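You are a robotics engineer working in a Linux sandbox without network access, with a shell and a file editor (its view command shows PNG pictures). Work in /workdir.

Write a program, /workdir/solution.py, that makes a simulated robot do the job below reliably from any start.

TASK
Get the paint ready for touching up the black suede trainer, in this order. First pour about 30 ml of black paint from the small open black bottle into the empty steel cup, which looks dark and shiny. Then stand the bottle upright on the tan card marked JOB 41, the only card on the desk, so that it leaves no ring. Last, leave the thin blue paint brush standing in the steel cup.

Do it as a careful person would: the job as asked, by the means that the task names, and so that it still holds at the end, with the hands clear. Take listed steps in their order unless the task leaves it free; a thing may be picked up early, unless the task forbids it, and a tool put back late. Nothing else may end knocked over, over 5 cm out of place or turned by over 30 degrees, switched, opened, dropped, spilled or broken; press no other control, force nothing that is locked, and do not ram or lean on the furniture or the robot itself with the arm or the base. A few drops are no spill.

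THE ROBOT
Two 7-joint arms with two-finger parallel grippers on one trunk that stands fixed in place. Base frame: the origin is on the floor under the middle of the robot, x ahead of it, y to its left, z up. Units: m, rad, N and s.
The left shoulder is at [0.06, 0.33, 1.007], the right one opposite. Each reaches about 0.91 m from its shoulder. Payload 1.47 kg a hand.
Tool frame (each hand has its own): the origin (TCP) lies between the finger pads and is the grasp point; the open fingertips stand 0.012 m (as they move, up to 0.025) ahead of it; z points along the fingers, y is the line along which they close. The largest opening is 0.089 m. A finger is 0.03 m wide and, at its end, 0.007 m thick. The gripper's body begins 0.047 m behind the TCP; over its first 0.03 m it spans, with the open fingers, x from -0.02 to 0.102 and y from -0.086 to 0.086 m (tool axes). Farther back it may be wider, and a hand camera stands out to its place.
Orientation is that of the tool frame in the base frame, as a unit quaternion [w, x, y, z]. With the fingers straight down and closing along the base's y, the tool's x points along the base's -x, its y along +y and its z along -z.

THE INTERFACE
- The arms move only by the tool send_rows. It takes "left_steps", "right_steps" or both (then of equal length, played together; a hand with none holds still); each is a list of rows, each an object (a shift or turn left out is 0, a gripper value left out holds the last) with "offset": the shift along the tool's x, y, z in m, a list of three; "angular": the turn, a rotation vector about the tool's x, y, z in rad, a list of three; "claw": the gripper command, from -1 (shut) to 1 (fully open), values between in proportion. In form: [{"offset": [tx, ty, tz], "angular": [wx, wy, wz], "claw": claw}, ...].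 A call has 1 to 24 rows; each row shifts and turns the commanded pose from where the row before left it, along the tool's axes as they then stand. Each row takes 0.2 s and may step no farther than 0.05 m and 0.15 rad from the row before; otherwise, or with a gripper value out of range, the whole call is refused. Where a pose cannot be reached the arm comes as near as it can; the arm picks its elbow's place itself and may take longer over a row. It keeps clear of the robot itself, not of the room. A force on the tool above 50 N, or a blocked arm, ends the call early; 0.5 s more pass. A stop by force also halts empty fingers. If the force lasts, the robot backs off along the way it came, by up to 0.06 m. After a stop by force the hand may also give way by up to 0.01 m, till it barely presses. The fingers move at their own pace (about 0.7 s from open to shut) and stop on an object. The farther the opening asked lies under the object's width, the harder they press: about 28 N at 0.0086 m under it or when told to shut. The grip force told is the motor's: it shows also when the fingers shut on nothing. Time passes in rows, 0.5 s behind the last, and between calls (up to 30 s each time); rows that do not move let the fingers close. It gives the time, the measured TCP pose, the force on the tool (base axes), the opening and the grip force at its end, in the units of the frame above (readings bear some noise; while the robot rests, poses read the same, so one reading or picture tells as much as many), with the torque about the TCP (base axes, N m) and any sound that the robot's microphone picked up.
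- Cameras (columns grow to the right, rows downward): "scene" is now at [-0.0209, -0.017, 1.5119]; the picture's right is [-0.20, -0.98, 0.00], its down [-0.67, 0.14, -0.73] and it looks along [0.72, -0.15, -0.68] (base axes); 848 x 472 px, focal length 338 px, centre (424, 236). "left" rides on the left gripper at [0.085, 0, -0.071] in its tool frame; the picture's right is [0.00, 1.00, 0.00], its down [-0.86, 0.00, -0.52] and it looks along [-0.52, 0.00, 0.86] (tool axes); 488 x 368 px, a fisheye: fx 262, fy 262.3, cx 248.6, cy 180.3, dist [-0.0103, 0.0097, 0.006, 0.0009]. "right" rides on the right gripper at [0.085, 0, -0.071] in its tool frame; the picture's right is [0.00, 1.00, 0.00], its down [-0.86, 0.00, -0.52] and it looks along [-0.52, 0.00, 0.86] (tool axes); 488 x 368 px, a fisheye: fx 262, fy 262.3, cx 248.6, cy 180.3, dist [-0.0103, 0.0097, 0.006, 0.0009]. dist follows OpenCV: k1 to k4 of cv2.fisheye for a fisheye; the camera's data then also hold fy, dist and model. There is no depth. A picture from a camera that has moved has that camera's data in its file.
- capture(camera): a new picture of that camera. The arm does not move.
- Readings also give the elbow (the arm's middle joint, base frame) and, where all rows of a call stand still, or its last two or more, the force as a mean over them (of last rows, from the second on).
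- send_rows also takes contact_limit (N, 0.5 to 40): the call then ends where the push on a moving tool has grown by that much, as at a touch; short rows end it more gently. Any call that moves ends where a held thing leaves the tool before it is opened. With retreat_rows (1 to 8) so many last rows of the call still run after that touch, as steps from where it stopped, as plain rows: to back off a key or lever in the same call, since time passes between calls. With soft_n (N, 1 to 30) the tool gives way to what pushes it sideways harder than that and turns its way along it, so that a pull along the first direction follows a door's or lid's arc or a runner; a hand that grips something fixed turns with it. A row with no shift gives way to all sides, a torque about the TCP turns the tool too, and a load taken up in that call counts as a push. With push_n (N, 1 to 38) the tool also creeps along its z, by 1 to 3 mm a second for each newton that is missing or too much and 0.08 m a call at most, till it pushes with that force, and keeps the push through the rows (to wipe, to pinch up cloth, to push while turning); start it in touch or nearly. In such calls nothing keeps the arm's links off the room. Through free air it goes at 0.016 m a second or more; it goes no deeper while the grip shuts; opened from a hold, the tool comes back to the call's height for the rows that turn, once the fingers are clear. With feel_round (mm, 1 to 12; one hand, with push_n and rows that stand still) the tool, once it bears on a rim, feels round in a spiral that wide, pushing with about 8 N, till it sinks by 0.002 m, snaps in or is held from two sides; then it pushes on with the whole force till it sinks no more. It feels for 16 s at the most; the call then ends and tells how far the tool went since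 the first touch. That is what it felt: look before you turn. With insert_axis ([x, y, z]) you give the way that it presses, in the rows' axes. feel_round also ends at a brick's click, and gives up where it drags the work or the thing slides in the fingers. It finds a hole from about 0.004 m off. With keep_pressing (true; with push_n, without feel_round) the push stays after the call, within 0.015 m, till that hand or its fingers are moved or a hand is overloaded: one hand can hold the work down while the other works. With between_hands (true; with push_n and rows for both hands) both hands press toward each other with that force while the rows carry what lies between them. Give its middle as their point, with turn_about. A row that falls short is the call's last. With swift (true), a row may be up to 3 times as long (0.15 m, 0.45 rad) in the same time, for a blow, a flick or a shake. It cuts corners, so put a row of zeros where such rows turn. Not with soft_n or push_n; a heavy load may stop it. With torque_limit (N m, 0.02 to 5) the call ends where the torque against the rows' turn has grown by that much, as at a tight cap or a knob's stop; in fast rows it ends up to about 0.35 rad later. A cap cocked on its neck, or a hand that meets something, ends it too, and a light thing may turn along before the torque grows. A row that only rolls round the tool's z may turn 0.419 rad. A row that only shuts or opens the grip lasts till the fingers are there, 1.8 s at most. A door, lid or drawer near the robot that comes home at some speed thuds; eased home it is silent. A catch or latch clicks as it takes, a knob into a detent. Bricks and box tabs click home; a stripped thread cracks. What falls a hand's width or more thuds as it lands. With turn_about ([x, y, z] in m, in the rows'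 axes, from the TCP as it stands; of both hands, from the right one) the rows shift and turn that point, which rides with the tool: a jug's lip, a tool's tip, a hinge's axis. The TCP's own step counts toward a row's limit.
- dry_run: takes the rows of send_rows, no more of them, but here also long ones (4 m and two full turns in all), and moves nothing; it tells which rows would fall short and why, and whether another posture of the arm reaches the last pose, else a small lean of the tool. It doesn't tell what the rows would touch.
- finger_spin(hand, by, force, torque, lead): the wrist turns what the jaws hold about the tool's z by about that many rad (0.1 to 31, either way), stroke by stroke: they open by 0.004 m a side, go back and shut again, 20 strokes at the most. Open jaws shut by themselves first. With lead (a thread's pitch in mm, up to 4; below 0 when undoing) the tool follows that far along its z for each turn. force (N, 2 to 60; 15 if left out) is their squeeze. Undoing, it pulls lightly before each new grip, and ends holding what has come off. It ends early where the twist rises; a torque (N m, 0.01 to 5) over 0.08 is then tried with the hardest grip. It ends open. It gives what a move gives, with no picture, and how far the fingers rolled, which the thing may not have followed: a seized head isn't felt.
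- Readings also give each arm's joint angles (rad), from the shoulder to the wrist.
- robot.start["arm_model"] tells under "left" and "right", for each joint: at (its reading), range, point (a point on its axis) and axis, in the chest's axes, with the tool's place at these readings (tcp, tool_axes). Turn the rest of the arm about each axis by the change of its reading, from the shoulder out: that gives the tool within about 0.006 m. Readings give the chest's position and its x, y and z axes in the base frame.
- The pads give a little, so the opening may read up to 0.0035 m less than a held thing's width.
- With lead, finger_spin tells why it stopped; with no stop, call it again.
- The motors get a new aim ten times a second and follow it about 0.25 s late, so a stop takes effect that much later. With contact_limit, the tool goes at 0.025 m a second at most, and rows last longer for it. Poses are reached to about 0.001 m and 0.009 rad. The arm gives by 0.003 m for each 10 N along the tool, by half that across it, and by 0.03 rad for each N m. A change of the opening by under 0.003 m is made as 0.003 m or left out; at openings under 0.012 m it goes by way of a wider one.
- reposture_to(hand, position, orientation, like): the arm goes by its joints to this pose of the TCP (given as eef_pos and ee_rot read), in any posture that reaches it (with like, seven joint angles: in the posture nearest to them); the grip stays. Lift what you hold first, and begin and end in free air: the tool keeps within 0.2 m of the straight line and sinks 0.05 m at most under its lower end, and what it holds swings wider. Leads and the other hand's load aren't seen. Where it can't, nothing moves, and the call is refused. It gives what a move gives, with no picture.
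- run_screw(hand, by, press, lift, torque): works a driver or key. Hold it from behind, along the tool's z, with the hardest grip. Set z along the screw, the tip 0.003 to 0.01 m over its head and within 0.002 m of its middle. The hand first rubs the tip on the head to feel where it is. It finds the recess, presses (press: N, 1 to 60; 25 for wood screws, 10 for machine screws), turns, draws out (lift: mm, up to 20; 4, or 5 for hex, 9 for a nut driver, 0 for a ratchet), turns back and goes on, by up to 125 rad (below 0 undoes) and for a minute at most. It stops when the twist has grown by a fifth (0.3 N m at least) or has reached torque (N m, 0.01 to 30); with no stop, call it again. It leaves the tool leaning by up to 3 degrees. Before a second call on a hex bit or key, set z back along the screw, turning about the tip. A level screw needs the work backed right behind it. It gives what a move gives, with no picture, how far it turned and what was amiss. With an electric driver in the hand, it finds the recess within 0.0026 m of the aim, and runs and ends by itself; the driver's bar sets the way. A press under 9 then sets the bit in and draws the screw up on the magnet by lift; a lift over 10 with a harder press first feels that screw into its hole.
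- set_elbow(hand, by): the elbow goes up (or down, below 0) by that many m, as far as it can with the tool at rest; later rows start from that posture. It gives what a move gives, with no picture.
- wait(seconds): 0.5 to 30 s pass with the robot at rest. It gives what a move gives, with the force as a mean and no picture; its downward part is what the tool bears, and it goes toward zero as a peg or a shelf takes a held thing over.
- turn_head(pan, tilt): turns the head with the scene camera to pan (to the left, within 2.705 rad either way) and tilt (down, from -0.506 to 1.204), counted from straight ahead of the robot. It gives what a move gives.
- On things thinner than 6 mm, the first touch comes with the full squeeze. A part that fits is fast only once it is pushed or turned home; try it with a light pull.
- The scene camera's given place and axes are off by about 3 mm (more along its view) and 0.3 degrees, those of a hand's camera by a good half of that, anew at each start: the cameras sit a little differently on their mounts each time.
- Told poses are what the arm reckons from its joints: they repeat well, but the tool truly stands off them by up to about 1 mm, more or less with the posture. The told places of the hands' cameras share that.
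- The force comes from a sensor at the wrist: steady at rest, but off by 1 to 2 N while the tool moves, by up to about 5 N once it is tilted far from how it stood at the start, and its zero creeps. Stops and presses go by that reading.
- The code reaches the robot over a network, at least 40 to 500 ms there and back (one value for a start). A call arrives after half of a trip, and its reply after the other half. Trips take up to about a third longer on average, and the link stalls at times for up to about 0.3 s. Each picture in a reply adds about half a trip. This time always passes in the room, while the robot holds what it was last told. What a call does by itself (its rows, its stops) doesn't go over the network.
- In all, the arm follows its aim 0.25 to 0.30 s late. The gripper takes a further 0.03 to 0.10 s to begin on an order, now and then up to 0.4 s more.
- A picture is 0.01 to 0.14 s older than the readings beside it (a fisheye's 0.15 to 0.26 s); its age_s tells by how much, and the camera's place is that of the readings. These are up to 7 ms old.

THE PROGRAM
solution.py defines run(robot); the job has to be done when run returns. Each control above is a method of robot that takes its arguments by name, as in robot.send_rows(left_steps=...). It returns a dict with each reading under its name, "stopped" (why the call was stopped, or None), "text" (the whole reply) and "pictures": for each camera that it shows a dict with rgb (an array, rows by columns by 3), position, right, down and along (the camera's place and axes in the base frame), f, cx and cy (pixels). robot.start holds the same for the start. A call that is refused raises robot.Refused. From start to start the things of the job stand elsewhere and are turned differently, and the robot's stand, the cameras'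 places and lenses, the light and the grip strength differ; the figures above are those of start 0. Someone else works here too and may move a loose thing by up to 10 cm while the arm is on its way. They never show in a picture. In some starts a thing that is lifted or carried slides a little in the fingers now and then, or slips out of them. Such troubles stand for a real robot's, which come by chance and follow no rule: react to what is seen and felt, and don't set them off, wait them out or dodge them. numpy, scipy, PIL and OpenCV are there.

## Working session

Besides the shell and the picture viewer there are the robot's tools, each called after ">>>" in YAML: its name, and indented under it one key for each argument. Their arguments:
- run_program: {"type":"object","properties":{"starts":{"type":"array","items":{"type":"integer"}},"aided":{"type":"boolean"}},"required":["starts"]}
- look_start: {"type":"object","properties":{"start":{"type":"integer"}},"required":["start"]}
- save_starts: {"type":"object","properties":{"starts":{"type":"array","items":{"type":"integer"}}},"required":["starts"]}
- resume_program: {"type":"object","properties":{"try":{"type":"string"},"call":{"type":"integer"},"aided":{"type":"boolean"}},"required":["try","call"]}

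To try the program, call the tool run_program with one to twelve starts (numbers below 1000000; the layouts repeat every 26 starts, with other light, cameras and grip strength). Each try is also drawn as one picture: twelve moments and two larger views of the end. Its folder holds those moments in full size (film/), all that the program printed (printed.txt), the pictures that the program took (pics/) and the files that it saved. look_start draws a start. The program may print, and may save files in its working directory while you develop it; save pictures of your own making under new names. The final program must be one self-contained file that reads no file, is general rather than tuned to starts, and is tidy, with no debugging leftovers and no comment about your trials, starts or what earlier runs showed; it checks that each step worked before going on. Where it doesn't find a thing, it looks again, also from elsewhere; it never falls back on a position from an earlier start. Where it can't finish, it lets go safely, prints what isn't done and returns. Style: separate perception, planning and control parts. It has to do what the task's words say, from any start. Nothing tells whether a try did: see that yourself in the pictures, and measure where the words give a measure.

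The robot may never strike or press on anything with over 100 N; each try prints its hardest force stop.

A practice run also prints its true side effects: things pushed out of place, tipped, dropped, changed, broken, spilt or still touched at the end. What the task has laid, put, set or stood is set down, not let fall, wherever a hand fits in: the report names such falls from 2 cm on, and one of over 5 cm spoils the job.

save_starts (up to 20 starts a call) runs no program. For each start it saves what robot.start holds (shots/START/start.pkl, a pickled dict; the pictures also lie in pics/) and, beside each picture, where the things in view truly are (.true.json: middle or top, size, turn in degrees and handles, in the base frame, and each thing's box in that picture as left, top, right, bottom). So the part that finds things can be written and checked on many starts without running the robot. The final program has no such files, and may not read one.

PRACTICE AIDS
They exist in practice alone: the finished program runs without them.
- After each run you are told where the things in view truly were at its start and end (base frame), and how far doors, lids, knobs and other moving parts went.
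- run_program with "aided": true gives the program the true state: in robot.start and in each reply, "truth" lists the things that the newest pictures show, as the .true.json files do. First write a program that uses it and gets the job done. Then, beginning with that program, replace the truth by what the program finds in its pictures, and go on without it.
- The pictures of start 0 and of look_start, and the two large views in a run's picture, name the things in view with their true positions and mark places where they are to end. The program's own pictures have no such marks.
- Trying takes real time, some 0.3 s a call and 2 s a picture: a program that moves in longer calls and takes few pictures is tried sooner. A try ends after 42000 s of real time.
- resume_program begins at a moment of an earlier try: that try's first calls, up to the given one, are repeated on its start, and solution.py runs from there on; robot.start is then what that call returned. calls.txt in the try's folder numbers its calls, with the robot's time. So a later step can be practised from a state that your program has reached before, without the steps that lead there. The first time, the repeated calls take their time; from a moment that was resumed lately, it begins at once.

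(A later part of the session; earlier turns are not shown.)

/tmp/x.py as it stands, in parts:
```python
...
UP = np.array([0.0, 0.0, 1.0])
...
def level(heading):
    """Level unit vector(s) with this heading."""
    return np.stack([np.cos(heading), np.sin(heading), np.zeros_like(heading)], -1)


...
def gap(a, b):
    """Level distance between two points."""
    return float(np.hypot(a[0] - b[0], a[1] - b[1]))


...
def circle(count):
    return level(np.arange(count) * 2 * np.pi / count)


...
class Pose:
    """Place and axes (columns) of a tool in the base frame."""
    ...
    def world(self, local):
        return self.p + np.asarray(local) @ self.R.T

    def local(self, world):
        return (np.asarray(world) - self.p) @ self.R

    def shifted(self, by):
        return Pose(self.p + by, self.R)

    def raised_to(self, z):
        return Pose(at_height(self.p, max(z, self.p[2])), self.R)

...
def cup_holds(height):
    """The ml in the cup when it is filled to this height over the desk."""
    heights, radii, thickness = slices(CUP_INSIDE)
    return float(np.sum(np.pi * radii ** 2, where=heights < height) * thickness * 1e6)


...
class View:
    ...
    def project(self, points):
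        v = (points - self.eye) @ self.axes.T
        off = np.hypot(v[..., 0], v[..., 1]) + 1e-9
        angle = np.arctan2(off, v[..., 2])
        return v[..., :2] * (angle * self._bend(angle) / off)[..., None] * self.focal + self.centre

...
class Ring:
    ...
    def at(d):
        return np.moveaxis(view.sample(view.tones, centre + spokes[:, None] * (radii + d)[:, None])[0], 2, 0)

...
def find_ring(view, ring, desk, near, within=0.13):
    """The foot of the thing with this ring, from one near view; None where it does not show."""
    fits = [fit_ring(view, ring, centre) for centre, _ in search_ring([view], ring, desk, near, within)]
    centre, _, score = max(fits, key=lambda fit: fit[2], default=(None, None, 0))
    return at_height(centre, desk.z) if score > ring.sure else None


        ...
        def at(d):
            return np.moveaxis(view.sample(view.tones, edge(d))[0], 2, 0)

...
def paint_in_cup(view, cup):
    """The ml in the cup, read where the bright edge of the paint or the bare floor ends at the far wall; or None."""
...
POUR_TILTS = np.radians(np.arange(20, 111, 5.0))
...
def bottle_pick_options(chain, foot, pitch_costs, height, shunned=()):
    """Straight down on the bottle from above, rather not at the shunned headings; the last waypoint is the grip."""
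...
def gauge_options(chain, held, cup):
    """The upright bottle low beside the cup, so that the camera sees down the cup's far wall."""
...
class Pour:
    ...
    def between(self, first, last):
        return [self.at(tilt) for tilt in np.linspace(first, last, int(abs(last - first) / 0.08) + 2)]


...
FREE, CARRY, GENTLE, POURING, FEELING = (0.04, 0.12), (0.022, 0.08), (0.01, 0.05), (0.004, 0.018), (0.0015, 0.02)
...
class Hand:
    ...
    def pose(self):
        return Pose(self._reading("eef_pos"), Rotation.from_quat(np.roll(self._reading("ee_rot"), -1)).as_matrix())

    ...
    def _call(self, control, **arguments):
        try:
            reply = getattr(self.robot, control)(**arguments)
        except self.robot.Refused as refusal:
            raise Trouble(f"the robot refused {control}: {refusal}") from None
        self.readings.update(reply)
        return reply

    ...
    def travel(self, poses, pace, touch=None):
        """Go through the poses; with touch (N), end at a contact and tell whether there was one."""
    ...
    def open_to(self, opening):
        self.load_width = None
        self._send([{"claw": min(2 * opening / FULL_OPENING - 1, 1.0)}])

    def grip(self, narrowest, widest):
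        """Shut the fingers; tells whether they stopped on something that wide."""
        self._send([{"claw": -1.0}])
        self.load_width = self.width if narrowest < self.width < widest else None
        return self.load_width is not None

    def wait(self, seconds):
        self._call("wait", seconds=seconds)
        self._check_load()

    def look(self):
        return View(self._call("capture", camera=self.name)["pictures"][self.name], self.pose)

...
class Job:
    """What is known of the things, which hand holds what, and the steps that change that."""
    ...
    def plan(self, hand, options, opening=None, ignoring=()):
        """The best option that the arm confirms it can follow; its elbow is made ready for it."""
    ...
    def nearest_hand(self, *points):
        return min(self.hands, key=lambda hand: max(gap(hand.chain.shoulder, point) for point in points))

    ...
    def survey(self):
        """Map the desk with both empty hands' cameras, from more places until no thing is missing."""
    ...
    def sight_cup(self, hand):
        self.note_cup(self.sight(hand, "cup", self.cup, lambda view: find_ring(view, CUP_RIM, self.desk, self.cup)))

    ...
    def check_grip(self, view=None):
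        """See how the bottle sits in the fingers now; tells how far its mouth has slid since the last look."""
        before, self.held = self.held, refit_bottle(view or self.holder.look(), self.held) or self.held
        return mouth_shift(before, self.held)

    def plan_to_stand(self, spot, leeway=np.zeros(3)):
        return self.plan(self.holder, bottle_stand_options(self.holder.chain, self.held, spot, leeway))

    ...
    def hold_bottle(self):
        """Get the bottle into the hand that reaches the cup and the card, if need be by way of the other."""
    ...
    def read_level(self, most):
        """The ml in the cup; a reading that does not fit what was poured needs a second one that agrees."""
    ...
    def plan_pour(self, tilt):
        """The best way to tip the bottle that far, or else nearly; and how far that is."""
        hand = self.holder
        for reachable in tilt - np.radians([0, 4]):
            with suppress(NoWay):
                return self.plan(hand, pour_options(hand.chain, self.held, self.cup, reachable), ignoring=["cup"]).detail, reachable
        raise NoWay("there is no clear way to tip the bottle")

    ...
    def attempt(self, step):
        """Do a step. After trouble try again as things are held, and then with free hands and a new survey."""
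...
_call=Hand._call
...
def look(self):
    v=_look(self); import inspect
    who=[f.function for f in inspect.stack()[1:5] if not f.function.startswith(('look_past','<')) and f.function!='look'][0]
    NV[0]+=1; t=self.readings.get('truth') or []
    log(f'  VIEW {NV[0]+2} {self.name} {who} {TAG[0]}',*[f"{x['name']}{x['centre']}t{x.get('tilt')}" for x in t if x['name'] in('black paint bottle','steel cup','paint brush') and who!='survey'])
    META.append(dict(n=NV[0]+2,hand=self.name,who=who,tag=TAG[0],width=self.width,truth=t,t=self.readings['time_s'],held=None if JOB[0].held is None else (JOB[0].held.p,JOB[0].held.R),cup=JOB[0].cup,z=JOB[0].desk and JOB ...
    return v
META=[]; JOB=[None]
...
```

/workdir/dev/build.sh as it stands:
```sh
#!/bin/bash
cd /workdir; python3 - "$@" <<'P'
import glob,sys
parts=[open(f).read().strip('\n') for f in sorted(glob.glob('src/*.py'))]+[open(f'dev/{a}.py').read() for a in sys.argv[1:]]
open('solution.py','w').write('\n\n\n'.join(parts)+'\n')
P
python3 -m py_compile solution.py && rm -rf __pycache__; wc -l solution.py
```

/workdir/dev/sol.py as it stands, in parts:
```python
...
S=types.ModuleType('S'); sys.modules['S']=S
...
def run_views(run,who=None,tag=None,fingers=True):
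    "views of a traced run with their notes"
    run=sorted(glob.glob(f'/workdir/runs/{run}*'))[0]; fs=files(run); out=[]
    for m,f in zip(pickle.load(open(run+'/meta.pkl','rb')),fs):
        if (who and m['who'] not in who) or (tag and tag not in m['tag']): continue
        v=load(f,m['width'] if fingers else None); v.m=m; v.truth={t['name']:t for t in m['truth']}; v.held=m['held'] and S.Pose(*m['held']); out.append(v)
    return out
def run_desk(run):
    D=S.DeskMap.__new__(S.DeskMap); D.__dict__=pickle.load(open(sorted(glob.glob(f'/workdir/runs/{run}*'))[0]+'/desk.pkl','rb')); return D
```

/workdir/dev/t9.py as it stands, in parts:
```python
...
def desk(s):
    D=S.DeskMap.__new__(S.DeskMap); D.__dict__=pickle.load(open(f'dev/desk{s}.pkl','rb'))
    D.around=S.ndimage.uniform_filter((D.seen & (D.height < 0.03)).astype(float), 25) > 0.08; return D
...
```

```bash
cd /workdir/dev; cp ../dev/solution_022.py /tmp/x.py; ./build.sh trace; cat > t64.py <<'E'
from sol import *
vs=run_views('032_start228',fingers=False)
G=[v for v in vs if v.m['who']=='view_into_cup']; L=[v for v in vs if v.m['who']=='let_run'][2::3]
def crop(v,c,h,g):
    u,w=v.project(c).astype(int); im=cv2.copyMakeBorder(v.rgb,200,200,200,200,0)[w+200-h:w+200+h,u+200-h:u+200+h,::-1]
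    return (255*np.clip(cv2.resize(im,(400,400),interpolation=cv2.INTER_CUBIC)/255,0,1)**g).astype(np.uint8)
a=[crop(v,v.m['cup']+0.075*S.UP,75,0.55) for v in G]+[np.zeros((400,400,3),np.uint8)]
b=[crop(v,v.tool.world(v.held.world(0.074*S.UP)),75,0.45) for v in L]
cv2.imwrite('m.png',np.vstack([np.hstack(a[:4]),np.hstack(a[4:7]+b[:1]),np.hstack([b[1],b[2],b[3],b[5]])]))
for v in G: print((v.eye-v.m['cup']).round(3))
E
timeout 100 python3 t64.py
```

```text
1806 solution.py
[-0.044  0.048  0.204]
[-0.043  0.048  0.204]
[-0.044  0.047  0.205]
[-0.042  0.047  0.206]
[-0.042  0.046  0.207]
[-0.042  0.047  0.209]
[-0.043  0.047  0.208]
```

View /workdir/dev/m.png

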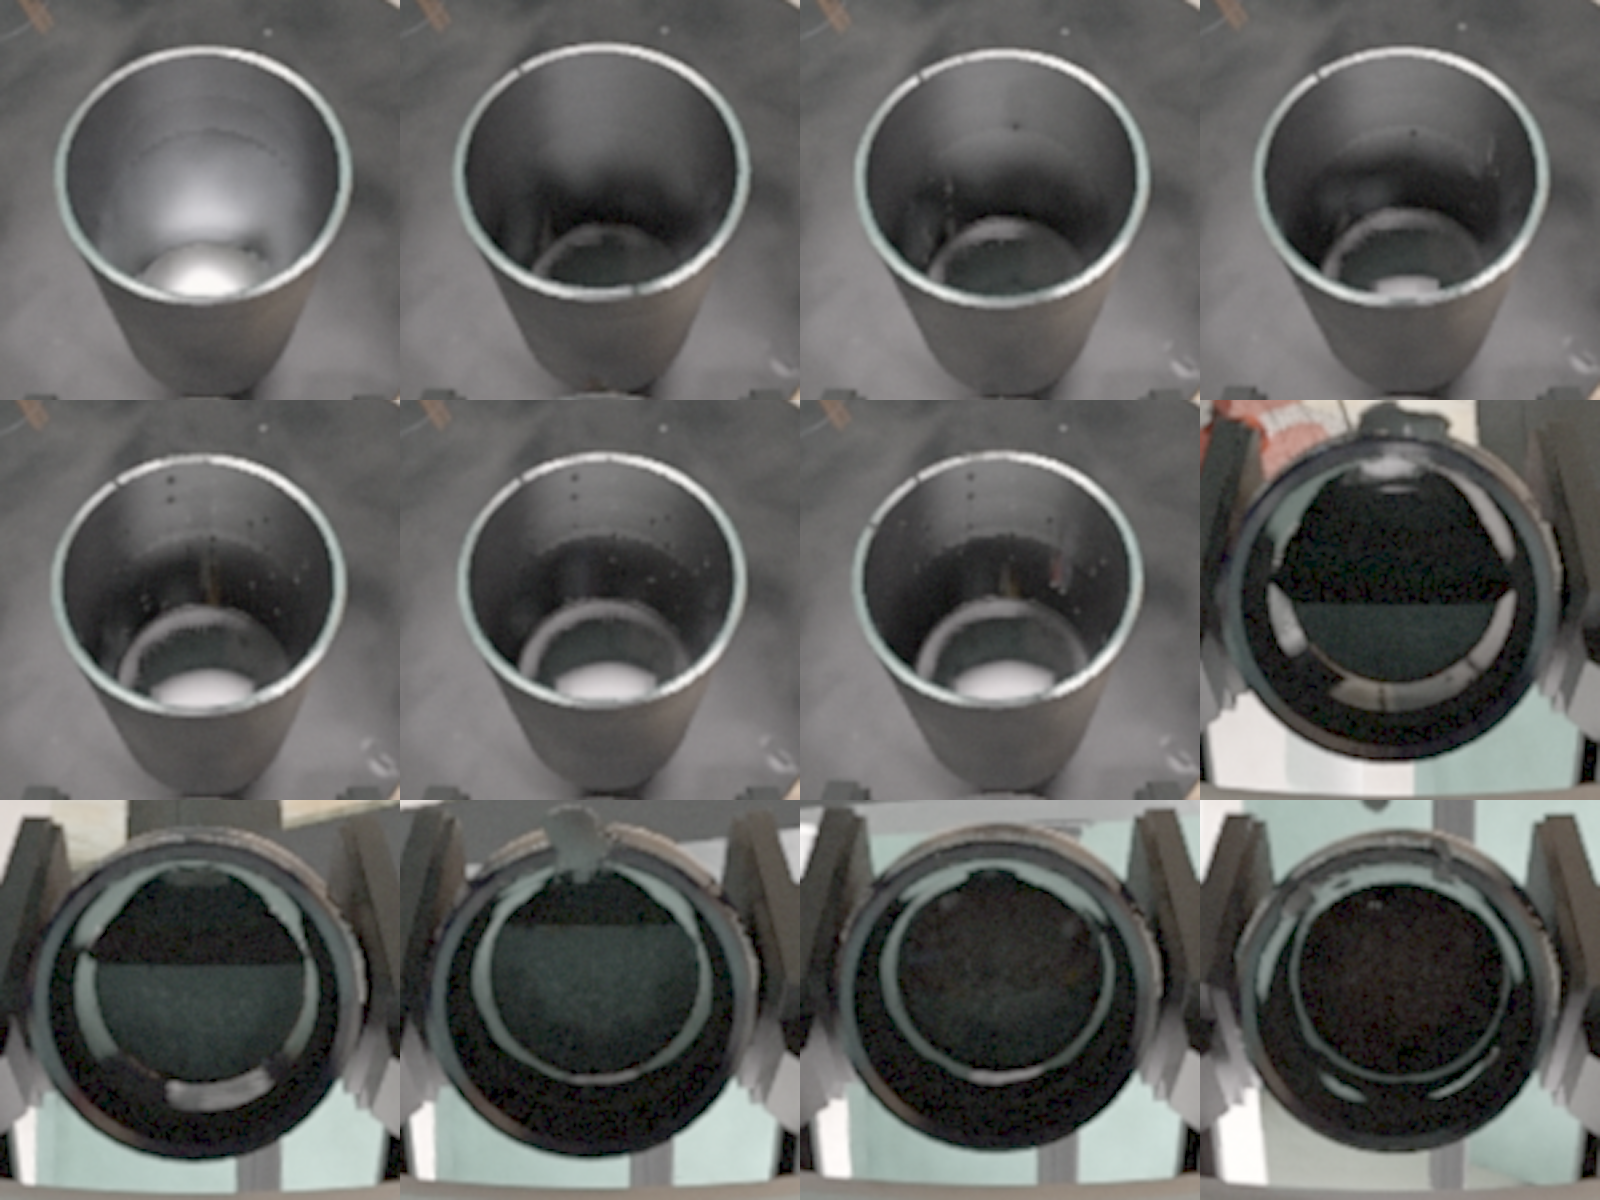

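```bash
cd /workdir/dev; cat > t65.py <<'E'
from sol import *
from scipy.optimize import brentq
ims=[]
for run in ('032_start228','032_start217'):
    G=[v for v in run_views(run,fingers=False) if v.m['who']=='view_into_cup']; D=run_desk(run)
    for v in [G[k] for k in (0,3,4,6)]:
        cup=S.find_ring(v,S.CUP_RIM,D,v.m['cup'],0.03); ml=S.paint_in_cup(v,cup)
        h=brentq(lambda z:S.cup_holds(z)-ml,0.0031,0.08) if ml and ml>1 else 0.003
        u,w=v.project(cup+0.06*S.UP).astype(int); H=50; k=4
        im=(255*np.clip(cv2.resize(v.rgb[w-H:w+H,u-H:u+H,::-1],None,fx=k,fy=k,interpolation=cv2.INTER_CUBIC)/255,0,1)**0.55).astype(np.uint8).copy()
        def ring(z,r,c):
            P=(v.project(cup+z*S.UP+r*S.circle(40))-[u-H,w-H]+0.5)*k
            for p in P: cv2.circle(im,tuple(p.astype(int)),1,c,-1)
        ring(0.092,0.0263,(0,255,0)); ring(h+0.002*(h>0.004),np.interp(h,*S.CUP_INSIDE),(0,0,255)); ring(2*h-0.092,0.0257,(255,128,0)); ring(0,0.024,(0,255,255))
        cv2.putText(im,f'{ml} h{h*1000:.1f}'[:5]+f' h{h*1000:.1f}',(5,20),0,0.6,(255,255,255)); ims.append(im)
cv2.imwrite('m.png',np.vstack([np.hstack(ims[:4]),np.hstack(ims[4:])]))
E
timeout 100 python3 t65.py
```

```text
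(no output)
```

View /workdir/dev/m.png

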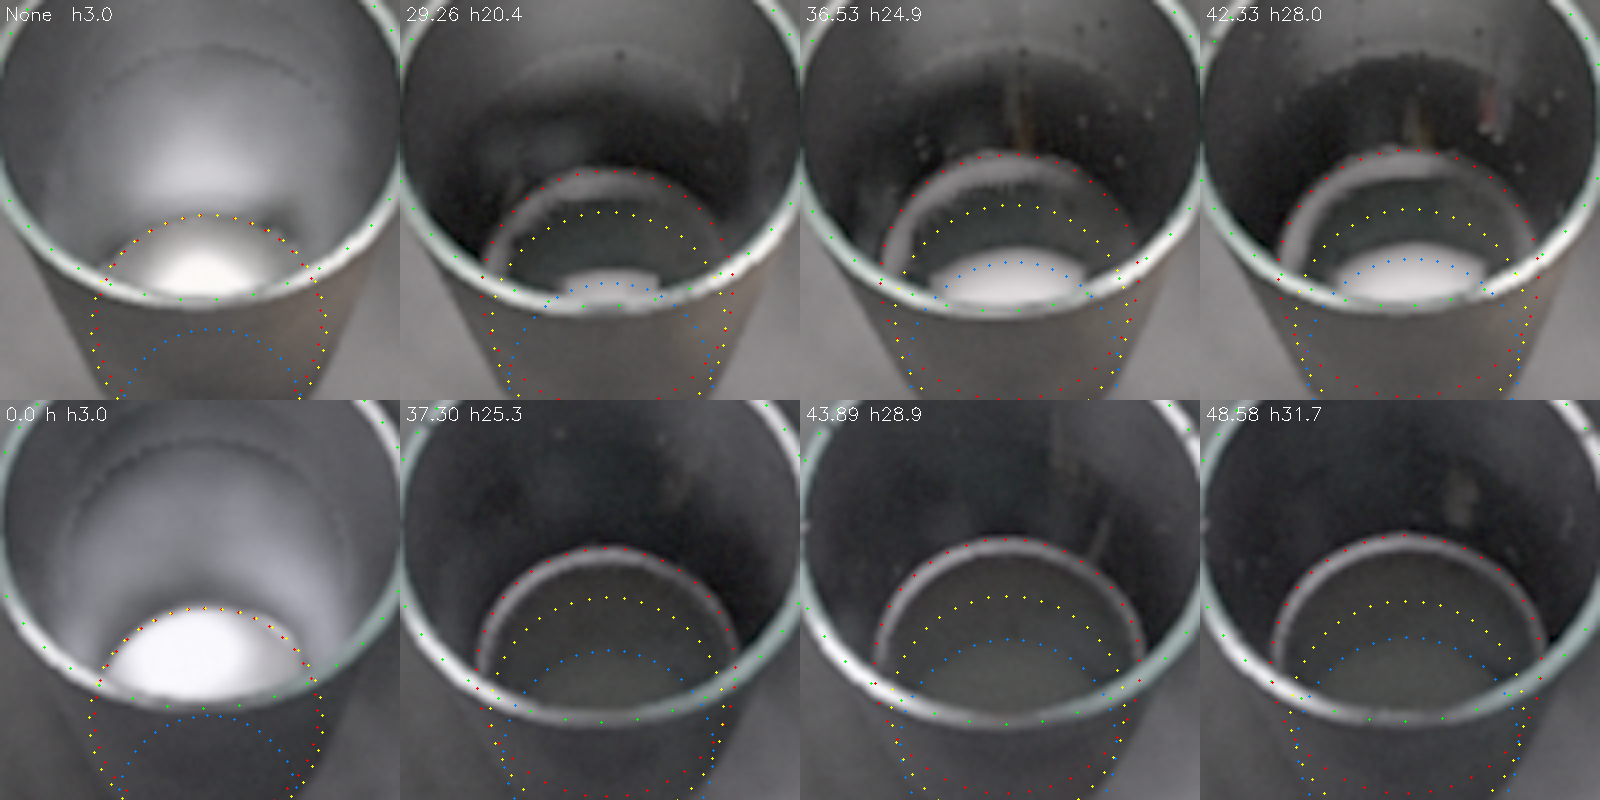

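```bash
cd /workdir; cat > dev/weigh.py <<'E'
def run(robot):
    job=Job(robot); job.survey(); hand=job.hold_bottle(); spot=job.bottle.copy(); job.sight_cup(hand)
    def fz(s=2.0):
        r=hand._call('wait',seconds=s); return (r.get(hand.name+'_mean force') or r[hand.name+'_wrist_force'])[2]
    def weigh():
        above,down=job.plan_to_stand(spot).poses
        hand.travel([above],CARRY); hand.travel([down.shifted(0.012*UP)],GENTLE); hand.travel([down.shifted(-0.015*UP)],FEELING,touch=2.5)
        low=hand.pose; out=[]
        for k in range(5):
            hand.travel([low.shifted(0.003*UP)],FEELING); hand.wait(3.0); a=fz(); hand.open_to(0.058); b=fz(); out.append(b-a)
            hand.travel([low],FEELING); hand.grip(0.04,0.052)
        hand.travel([above],GENTLE); job.check_grip()
        return np.round(np.array(out)/9.81*1000,1)
    print('g',weigh()); job.pour(); print('g',weigh()); job.sight_cup(hand)
    pour,tilt=job.plan_pour(np.radians(108)); off=0.075*level(pour.toward+np.pi/2)
    if gap(job.cup+off,spot)>gap(job.cup-off,spot): off=-off
    sh=lambda ps:[p.shifted(off+0.01*UP) for p in ps]
    hand.travel(sh([pour.at(POUR_TILTS[0])]),CARRY); hand.travel(sh(pour.between(POUR_TILTS[0],1.3)),GENTLE); hand.travel(sh(pour.between(1.3,tilt)),POURING); hand.wait(8)
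    hand.travel(sh(pour.between(tilt,POUR_TILTS[0])),GENTLE); job.sight_cup(hand); job.read_level(40); print('g',weigh())
E
dev/build.sh trace weigh
```

```text
1828 solution.py
```

>>> run_program:
  starts: [217,228]
  aided: true

```text
start 217: the program ran to its end; ended at 613 s after 289 calls; force stops 0; side effects: spilled 25 ml or g; black paint is still touched; something was spilt; picture: runs/033_start217/film.png
truly, at the start (base frame, m): black paint bottle middle [0.547, 0.395, 0.737], turned 173.0 degrees; steel cup middle [0.729, -0.302, 0.746], turned 79.0 degrees; job board middle [0.774, -0.16, 0.701], turned 86.0 degrees; paint brush middle [0.558, 0.117, 0.712], turned 131.0 degrees; black paint cap middle [0.49, 0.215, 0.709], turned 15.0 degrees; suede trainer middle [0.569, -0.075, 0.756], turned 125.0 degrees; phone middle [0.554, 0.135, 0.704], turned 1.0 degrees; sauce cap middle [0.697, 0.386, 0.902], turned -78.0 degrees; motorbike key middle [0.51, 0.243, 0.705], turned 170.0 degrees; padlock key middle [0.582, 0.199, 0.713], turned to -0.0 degrees (shut 0.0, open 90.0); key remote middle [0.526, 0.288, 0.707], turned 46.0 degrees; brass key middle [0.565, 0.259, 0.706], turned to -0.0 degrees (shut -100.0, open 100.0); stud box lid middle [0.595, 0.31, 0.728], turned 1.0 degrees; padlock middle [0.632, 0.197, 0.711], turned -3.0 degrees; key bunch middle [0.569, 0.275, 0.703], turned 0.0 degrees; empty sachet middle [0.615, 0.136, 0.701], its own corners [[0.6, 0.113, 0.7], [0.63, 0.114, 0.7], [0.629, 0.159, 0.7], [0.599, 0.158, 0.7]], 100% lying open
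truly, at the end (base frame, m): black paint bottle middle [0.495, -0.204, 0.897], turned 160.0 degrees; steel cup middle [0.729, -0.302, 0.746], turned 79.0 degrees; job board middle [0.774, -0.16, 0.701], turned 86.0 degrees; paint brush middle [0.558, 0.117, 0.712], turned 131.0 degrees; suede trainer middle [0.569, -0.075, 0.756], turned 125.0 degrees; sauce cap middle [0.697, 0.386, 0.902], turned -78.0 degrees; ticket button middle [0.754, 0.048, 0.801], slid to -0.0 (shut 0.0, open 0.002); phone middle [0.554, 0.135, 0.704], turned 1.0 degrees; ticket printer middle [0.726, 0.078, 0.751], turned 0.0 degrees; sauce bottle middle [0.697, 0.386, 0.804], turned -78.0 degrees; empty sachet middle [0.615, 0.136, 0.701], its own corners [[0.6, 0.113, 0.7], [0.63, 0.114, 0.7], [0.629, 0.159, 0.7], [0.599, 0.158, 0.7]], 100% lying open; flask cap middle [0.802, 0.381, 0.881], turned -78.0 degrees; stud box lid middle [0.595, 0.31, 0.728], turned 1.0 degrees
truly, parts that move: padlock key turns from 0 (shut) to 90 (open) degrees: -0 at the start, -0 to -0 on the way, -0 at the end; brass key turns from -100 (shut) to 100 (open) degrees: -0 at the start, -0 to -0 on the way, -0 at the end; drawer key turns from -100 (shut) to 100 (open) degrees: 0 at the start, 0 to 0 on the way, 0 at the end; padlock shackle turns from 0 (shut) to -180 (open) degrees: -183.6 at the start, -183.6 to -183.6 on the way, -183.6 at the end; ticket button slides from 0 (shut) to 2 (open) mm: -0 at the start, -0 to -0 on the way, -0 at the end; find button slides from 0 (shut) to 1 (open) mm: -0 at the start, -0 to -0 on the way, -0 at the end; lock button slides from 0 (shut) to 1 (open) mm: -0 at the start, -0 to -0 on the way, -0 at the end; key ring turns from -20 (shut) to 150 (open) degrees: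 -1.2 at the start, -1.2 to -1.2 on the way, -1.2 at the end
g [93.8 77.5 64.2 91.7 92.8]
gauge 0.0 t 283
dip 76.6 True
gauge 20.2 t 326
dip 82.8 True
gauge 28.1 t 369
About 28 ml are in the cup.
g [58.1 66.3 63.2 66.3 62.2]
gauge 27.4 t 519
g [33.6 33.6 32.6 34.7 33.6]

start 228: the program ran to its end; ended at 634 s after 315 calls; force stops 0; side effects: spilled 12 ml or g; black paint is still touched; something was spilt; picture: runs/033_start228/film.png
truly, at the start (base frame, m): black paint bottle middle [0.513, 0.316, 0.737], turned 88.0 degrees; steel cup middle [0.527, -0.364, 0.746], turned 140.0 degrees; job board middle [0.883, -0.111, 0.701], turned 98.0 degrees; paint brush middle [0.558, 0.067, 0.712], turned 131.0 degrees; suede trainer middle [0.569, -0.125, 0.756], turned 125.0 degrees; black paint cap middle [0.49, 0.165, 0.709], turned 15.0 degrees; sauce cap middle [0.697, 0.336, 0.902], turned -78.0 degrees; motorbike key middle [0.51, 0.193, 0.705], turned 170.0 degrees
truly, at the end (base frame, m): black paint bottle middle [0.492, -0.267, 0.897], turned 65.0 degrees; steel cup middle [0.527, -0.364, 0.746], turned 140.0 degrees; job board middle [0.883, -0.111, 0.701], turned 98.0 degrees; paint brush middle [0.558, 0.067, 0.712], turned 131.0 degrees; suede trainer middle [0.569, -0.125, 0.756], turned 125.0 degrees; sauce cap middle [0.697, 0.336, 0.902], turned -78.0 degrees; ticket button middle [0.754, -0.002, 0.801], slid to -0.0 (shut 0.0, open 0.002); phone middle [0.554, 0.085, 0.704], turned 1.0 degrees; ticket printer middle [0.726, 0.028, 0.751], turned 0.0 degrees; empty sachet middle [0.615, 0.086, 0.701], its own corners [[0.6, 0.063, 0.7], [0.63, 0.064, 0.7], [0.629, 0.109, 0.7], [0.599, 0.108, 0.7]],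 100% lying open; sauce bottle middle [0.697, 0.336, 0.804], turned -78.0 degrees
truly, parts that move: brass key turns from -100 (shut) to 100 (open) degrees: -0 at the start, -0 to -0 on the way, -0 at the end; drawer key turns from -100 (shut) to 100 (open) degrees: 0 at the start, 0 to 0 on the way, 0 at the end; padlock key turns from 0 (shut) to 90 (open) degrees: -0 at the start, -0 to -0 on the way, -0 at the end; padlock shackle turns from 0 (shut) to -180 (open) degrees: -183.6 at the start, -183.6 to -183.6 on the way, -183.6 at the end; ticket button slides from 0 (shut) to 2 (open) mm: -0 at the start, -0 to -0 on the way, -0 at the end; lock button slides from 0 (shut) to 1 (open) mm: -0 at the start, -0 to -0 on the way, -0 at the end; unlock button slides from 0 (shut) to 1 (open) mm: -0 at the start, -0 to -0 on the way, -0 at the end; find button slides from 0 (shut) to 1 (open) mm: -0 at the start, -0 to -0 on the way, -0 at the end
g [94.8 88.7 84.6 89.7 94.8]
gauge 0.0 t 273
dip 76.6 True
gauge 7.6 t 314
dip 90.7 True
gauge 27.0 t 359
dip 93.2 True
gauge 30.4 t 401
About 30 ml are in the cup.
g [56.1 47.9 60.1 46.9 51. ]
gauge 30.0 t 545
g [34.7 35.7 33.6 35.7 28.5]
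```

```bash
cd /workdir; cat > dev/spillall.py <<'E'
def run(robot):
    job=Job(robot); job.survey(); hand=job.hold_bottle(); spot=job.bottle.copy(); job.sight_cup(hand); job.read_level(70)
    pour,tilt=job.plan_pour(np.radians(108)); off=0.075*level(pour.toward+np.pi/2)
    if gap(job.cup+off,spot)>gap(job.cup-off,spot): off=-off
    sh=lambda ps:[p.shifted(off+0.01*UP) for p in ps]
    hand.travel(sh([pour.at(POUR_TILTS[0])]),CARRY); hand.travel(sh(pour.between(POUR_TILTS[0],1.0)),GENTLE); hand.travel(sh(pour.between(1.0,tilt)),POURING); hand.wait(8)
    hand.travel(sh(pour.between(tilt,POUR_TILTS[0])),GENTLE)
E
dev/build.sh trace spillall
```

```text
1816 solution.py
```

>>> run_program:
  starts: [217,228]
  aided: true

```text
start 217: the program ran to its end; ended at 232 s after 99 calls; force stops 0; side effects: spilled 54 ml or g; black paint is still touched; something was spilt; picture: runs/034_start217/film.png
truly, at the start (base frame, m): black paint bottle middle [0.547, 0.395, 0.737], turned 173.0 degrees; steel cup middle [0.729, -0.302, 0.746], turned 79.0 degrees; job board middle [0.774, -0.16, 0.701], turned 86.0 degrees; paint brush middle [0.558, 0.117, 0.712], turned 131.0 degrees; black paint cap middle [0.49, 0.215, 0.709], turned 15.0 degrees; suede trainer middle [0.569, -0.075, 0.756], turned 125.0 degrees; phone middle [0.554, 0.135, 0.704], turned 1.0 degrees; sauce cap middle [0.697, 0.386, 0.902], turned -78.0 degrees; motorbike key middle [0.51, 0.243, 0.705], turned 170.0 degrees; padlock key middle [0.582, 0.199, 0.713], turned to -0.0 degrees (shut 0.0, open 90.0); key remote middle [0.526, 0.288, 0.707], turned 46.0 degrees; brass key middle [0.565, 0.259, 0.706], turned to -0.0 degrees (shut -100.0, open 100.0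); stud box lid middle [0.595, 0.31, 0.728], turned 1.0 degrees; padlock middle [0.632, 0.197, 0.711], turned -3.0 degrees; key bunch middle [0.569, 0.275, 0.703], turned 0.0 degrees; empty sachet middle [0.615, 0.136, 0.701], its own corners [[0.6, 0.113, 0.7], [0.63, 0.114, 0.7], [0.629, 0.159, 0.7], [0.599, 0.158, 0.7]], 100% lying open
truly, at the end (base frame, m): black paint bottle middle [0.656, -0.334, 0.865], turned 178.0 degrees; steel cup middle [0.729, -0.302, 0.746], turned 79.0 degrees; job board middle [0.774, -0.16, 0.701], turned 86.0 degrees; paint brush middle [0.558, 0.117, 0.712], turned 131.0 degrees; suede trainer middle [0.569, -0.075, 0.756], turned 125.0 degrees; sauce cap middle [0.697, 0.386, 0.902], turned -78.0 degrees; ticket button middle [0.754, 0.048, 0.801], slid to -0.0 (shut 0.0, open 0.002); sauce bottle middle [0.697, 0.386, 0.804], turned -78.0 degrees; flask cap middle [0.802, 0.381, 0.881], turned -78.0 degrees; ticket printer middle [0.726, 0.078, 0.751], turned 0.0 degrees; stud box lid middle [0.595, 0.31, 0.728], turned 1.0 degrees; key remote middle [0.526, 0.288, 0.707], turned 46.0 degrees
truly, parts that move: padlock key turns from 0 (shut) to 90 (open) degrees: -0 at the start, -0 to -0 on the way, -0 at the end; brass key turns from -100 (shut) to 100 (open) degrees: -0 at the start, -0 to -0 on the way, -0 at the end; drawer key turns from -100 (shut) to 100 (open) degrees: 0 at the start, 0 to 0 on the way, 0 at the end; padlock shackle turns from 0 (shut) to -180 (open) degrees: -183.6 at the start, -183.6 to -183.6 on the way, -183.6 at the end; ticket button slides from 0 (shut) to 2 (open) mm: -0 at the start, -0 to -0 on the way, -0 at the end; unlock button slides from 0 (shut) to 1 (open) mm: -0 at the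 start, -0 to -0 on the way, -0 at the end; find button slides from 0 (shut) to 1 (open) mm: -0 at the start, -0 to -0 on the way, -0 at the end; lock button slides from 0 (shut) to 1 (open) mm: -0 at the start, -0 to -0 on the way, -0 at the end
gauge 0.0 t 192

start 228: the program ran to its end; ended at 224 s after 99 calls; force stops 0; side effects: spilled 50 ml or g; black paint is still touched; something was spilt; picture: runs/034_start228/film.png
truly, at the start (base frame, m): black paint bottle middle [0.513, 0.316, 0.737], turned 88.0 degrees; steel cup middle [0.527, -0.364, 0.746], turned 140.0 degrees; job board middle [0.883, -0.111, 0.701], turned 98.0 degrees; paint brush middle [0.558, 0.067, 0.712], turned 131.0 degrees; suede trainer middle [0.569, -0.125, 0.756], turned 125.0 degrees; black paint cap middle [0.49, 0.165, 0.709], turned 15.0 degrees; sauce cap middle [0.697, 0.336, 0.902], turned -78.0 degrees; motorbike key middle [0.51, 0.193, 0.705], turned 170.0 degrees
truly, at the end (base frame, m): black paint bottle middle [0.545, -0.286, 0.863], turned 60.0 degrees; steel cup middle [0.527, -0.364, 0.746], turned 140.0 degrees; job board middle [0.883, -0.111, 0.701], turned 98.0 degrees; paint brush middle [0.558, 0.067, 0.712], turned 131.0 degrees; suede trainer middle [0.569, -0.125, 0.756], turned 125.0 degrees; ticket button middle [0.754, -0.002, 0.801], slid to -0.0 (shut 0.0, open 0.002); sauce cap middle [0.697, 0.336, 0.902], turned -78.0 degrees; ticket printer middle [0.726, 0.028, 0.751], turned 0.0 degrees; phone middle [0.554, 0.085, 0.704], turned 1.0 degrees; empty sachet middle [0.615, 0.086, 0.701], its own corners [[0.6, 0.063, 0.7], [0.63, 0.064, 0.7], [0.629, 0.109, 0.7], [0.599, 0.108, 0.7]], 100% lying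 open; sauce bottle middle [0.697, 0.336, 0.804], turned -78.0 degrees
truly, parts that move: brass key turns from -100 (shut) to 100 (open) degrees: -0 at the start, -0 to -0 on the way, -0 at the end; drawer key turns from -100 (shut) to 100 (open) degrees: 0 at the start, 0 to 0 on the way, 0 at the end; padlock key turns from 0 (shut) to 90 (open) degrees: -0 at the start, -0 to -0 on the way, -0 at the end; padlock shackle turns from 0 (shut) to -180 (open) degrees: -183.6 at the start, -183.6 to -183.6 on the way, -183.6 at the end; ticket button slides from 0 (shut) to 2 (open) mm: -0 at the start, -0 to -0 on the way, -0 at the end; lock button slides from 0 (shut) to 1 (open) mm: -0 at the start, -0 to -0 on the way, -0 at the end; unlock button slides from 0 (shut) to 1 (open) mm: -0 at the start, -0 to -0 on the way, -0 at the end; find button slides from 0 (shut) to 1 (open) mm: -0 at the start, -0 to -0 on the way, -0 at the end
gauge 0.0 t 185
```

```bash
cd /workdir; cat > dev/calib.py <<'E'
def dump_cup(job):
    hand=job.nearest_hand(job.cup); job.sight_cup(hand); hand.open_to(0.08)
    opts=bottle_pick_options(hand.chain,job.cup,{np.radians(37):0.0,np.radians(42):0.2},0.062)
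    above,grip=job.plan(hand,opts,ignoring=['cup']).poses
    hand.travel([above],FREE); hand.travel([grip.raised_to(job.desk.z+0.13)],CARRY); hand.travel([grip],GENTLE); hand.grip(0.04,0.06)
    job.holder=hand; job.held=Pose(hand.pose.local(job.cup+0.018*UP),hand.pose.R.T)
    hand.travel([grip.raised_to(job.desk.z+0.2)],GENTLE)
    for t in (110,104,99):
        with suppress(NoWay):
            pour,tilt=job.plan_pour(np.radians(t)); break
    hand.travel([pour.at(POUR_TILTS[0])],CARRY); hand.travel(pour.between(POUR_TILTS[0],tilt),GENTLE); hand.wait(12); hand.look(); print('dumped at',round(np.degrees(tilt)))
def sweep(job,tag):
    hand=job.holder
    for k in (2,5,8,11):
        with suppress(NoWay):
            o=job.plan(hand,gauge_options(hand.chain,job.held,job.cup)[k:k+1])
            hand.travel(o.poses[:1],CARRY); hand.travel(o.poses[1:],GENTLE); hand.wait(1.5)
            TAG[0]=f'{tag}{k}'; v=hand.look(); TAG[0]=''; hand.travel(o.poses[:1],GENTLE); job.check_grip(v)
def run(robot):
    global WANTED_ML
    WANTED_ML=26.0
    job=Job(robot)
    try:
        job.attempt(lambda:(job.sight_cup(job.hold_bottle()),job.read_level(70),sweep(job,'E')))
        job.attempt(job.pour); sweep(job,'F'); job.attempt(job.stand_on_card); dump_cup(job)
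    finally:
        pickle.dump(META,open('meta.pkl','wb'))
        pickle.dump({k:(v.astype(np.float32) if getattr(v,'dtype',0)==float and v.ndim else v) for k,v in JOB[0].desk.__dict__.items()},open('desk.pkl','wb'))
E
dev/build.sh trace calib
```

```text
1837 solution.py
```

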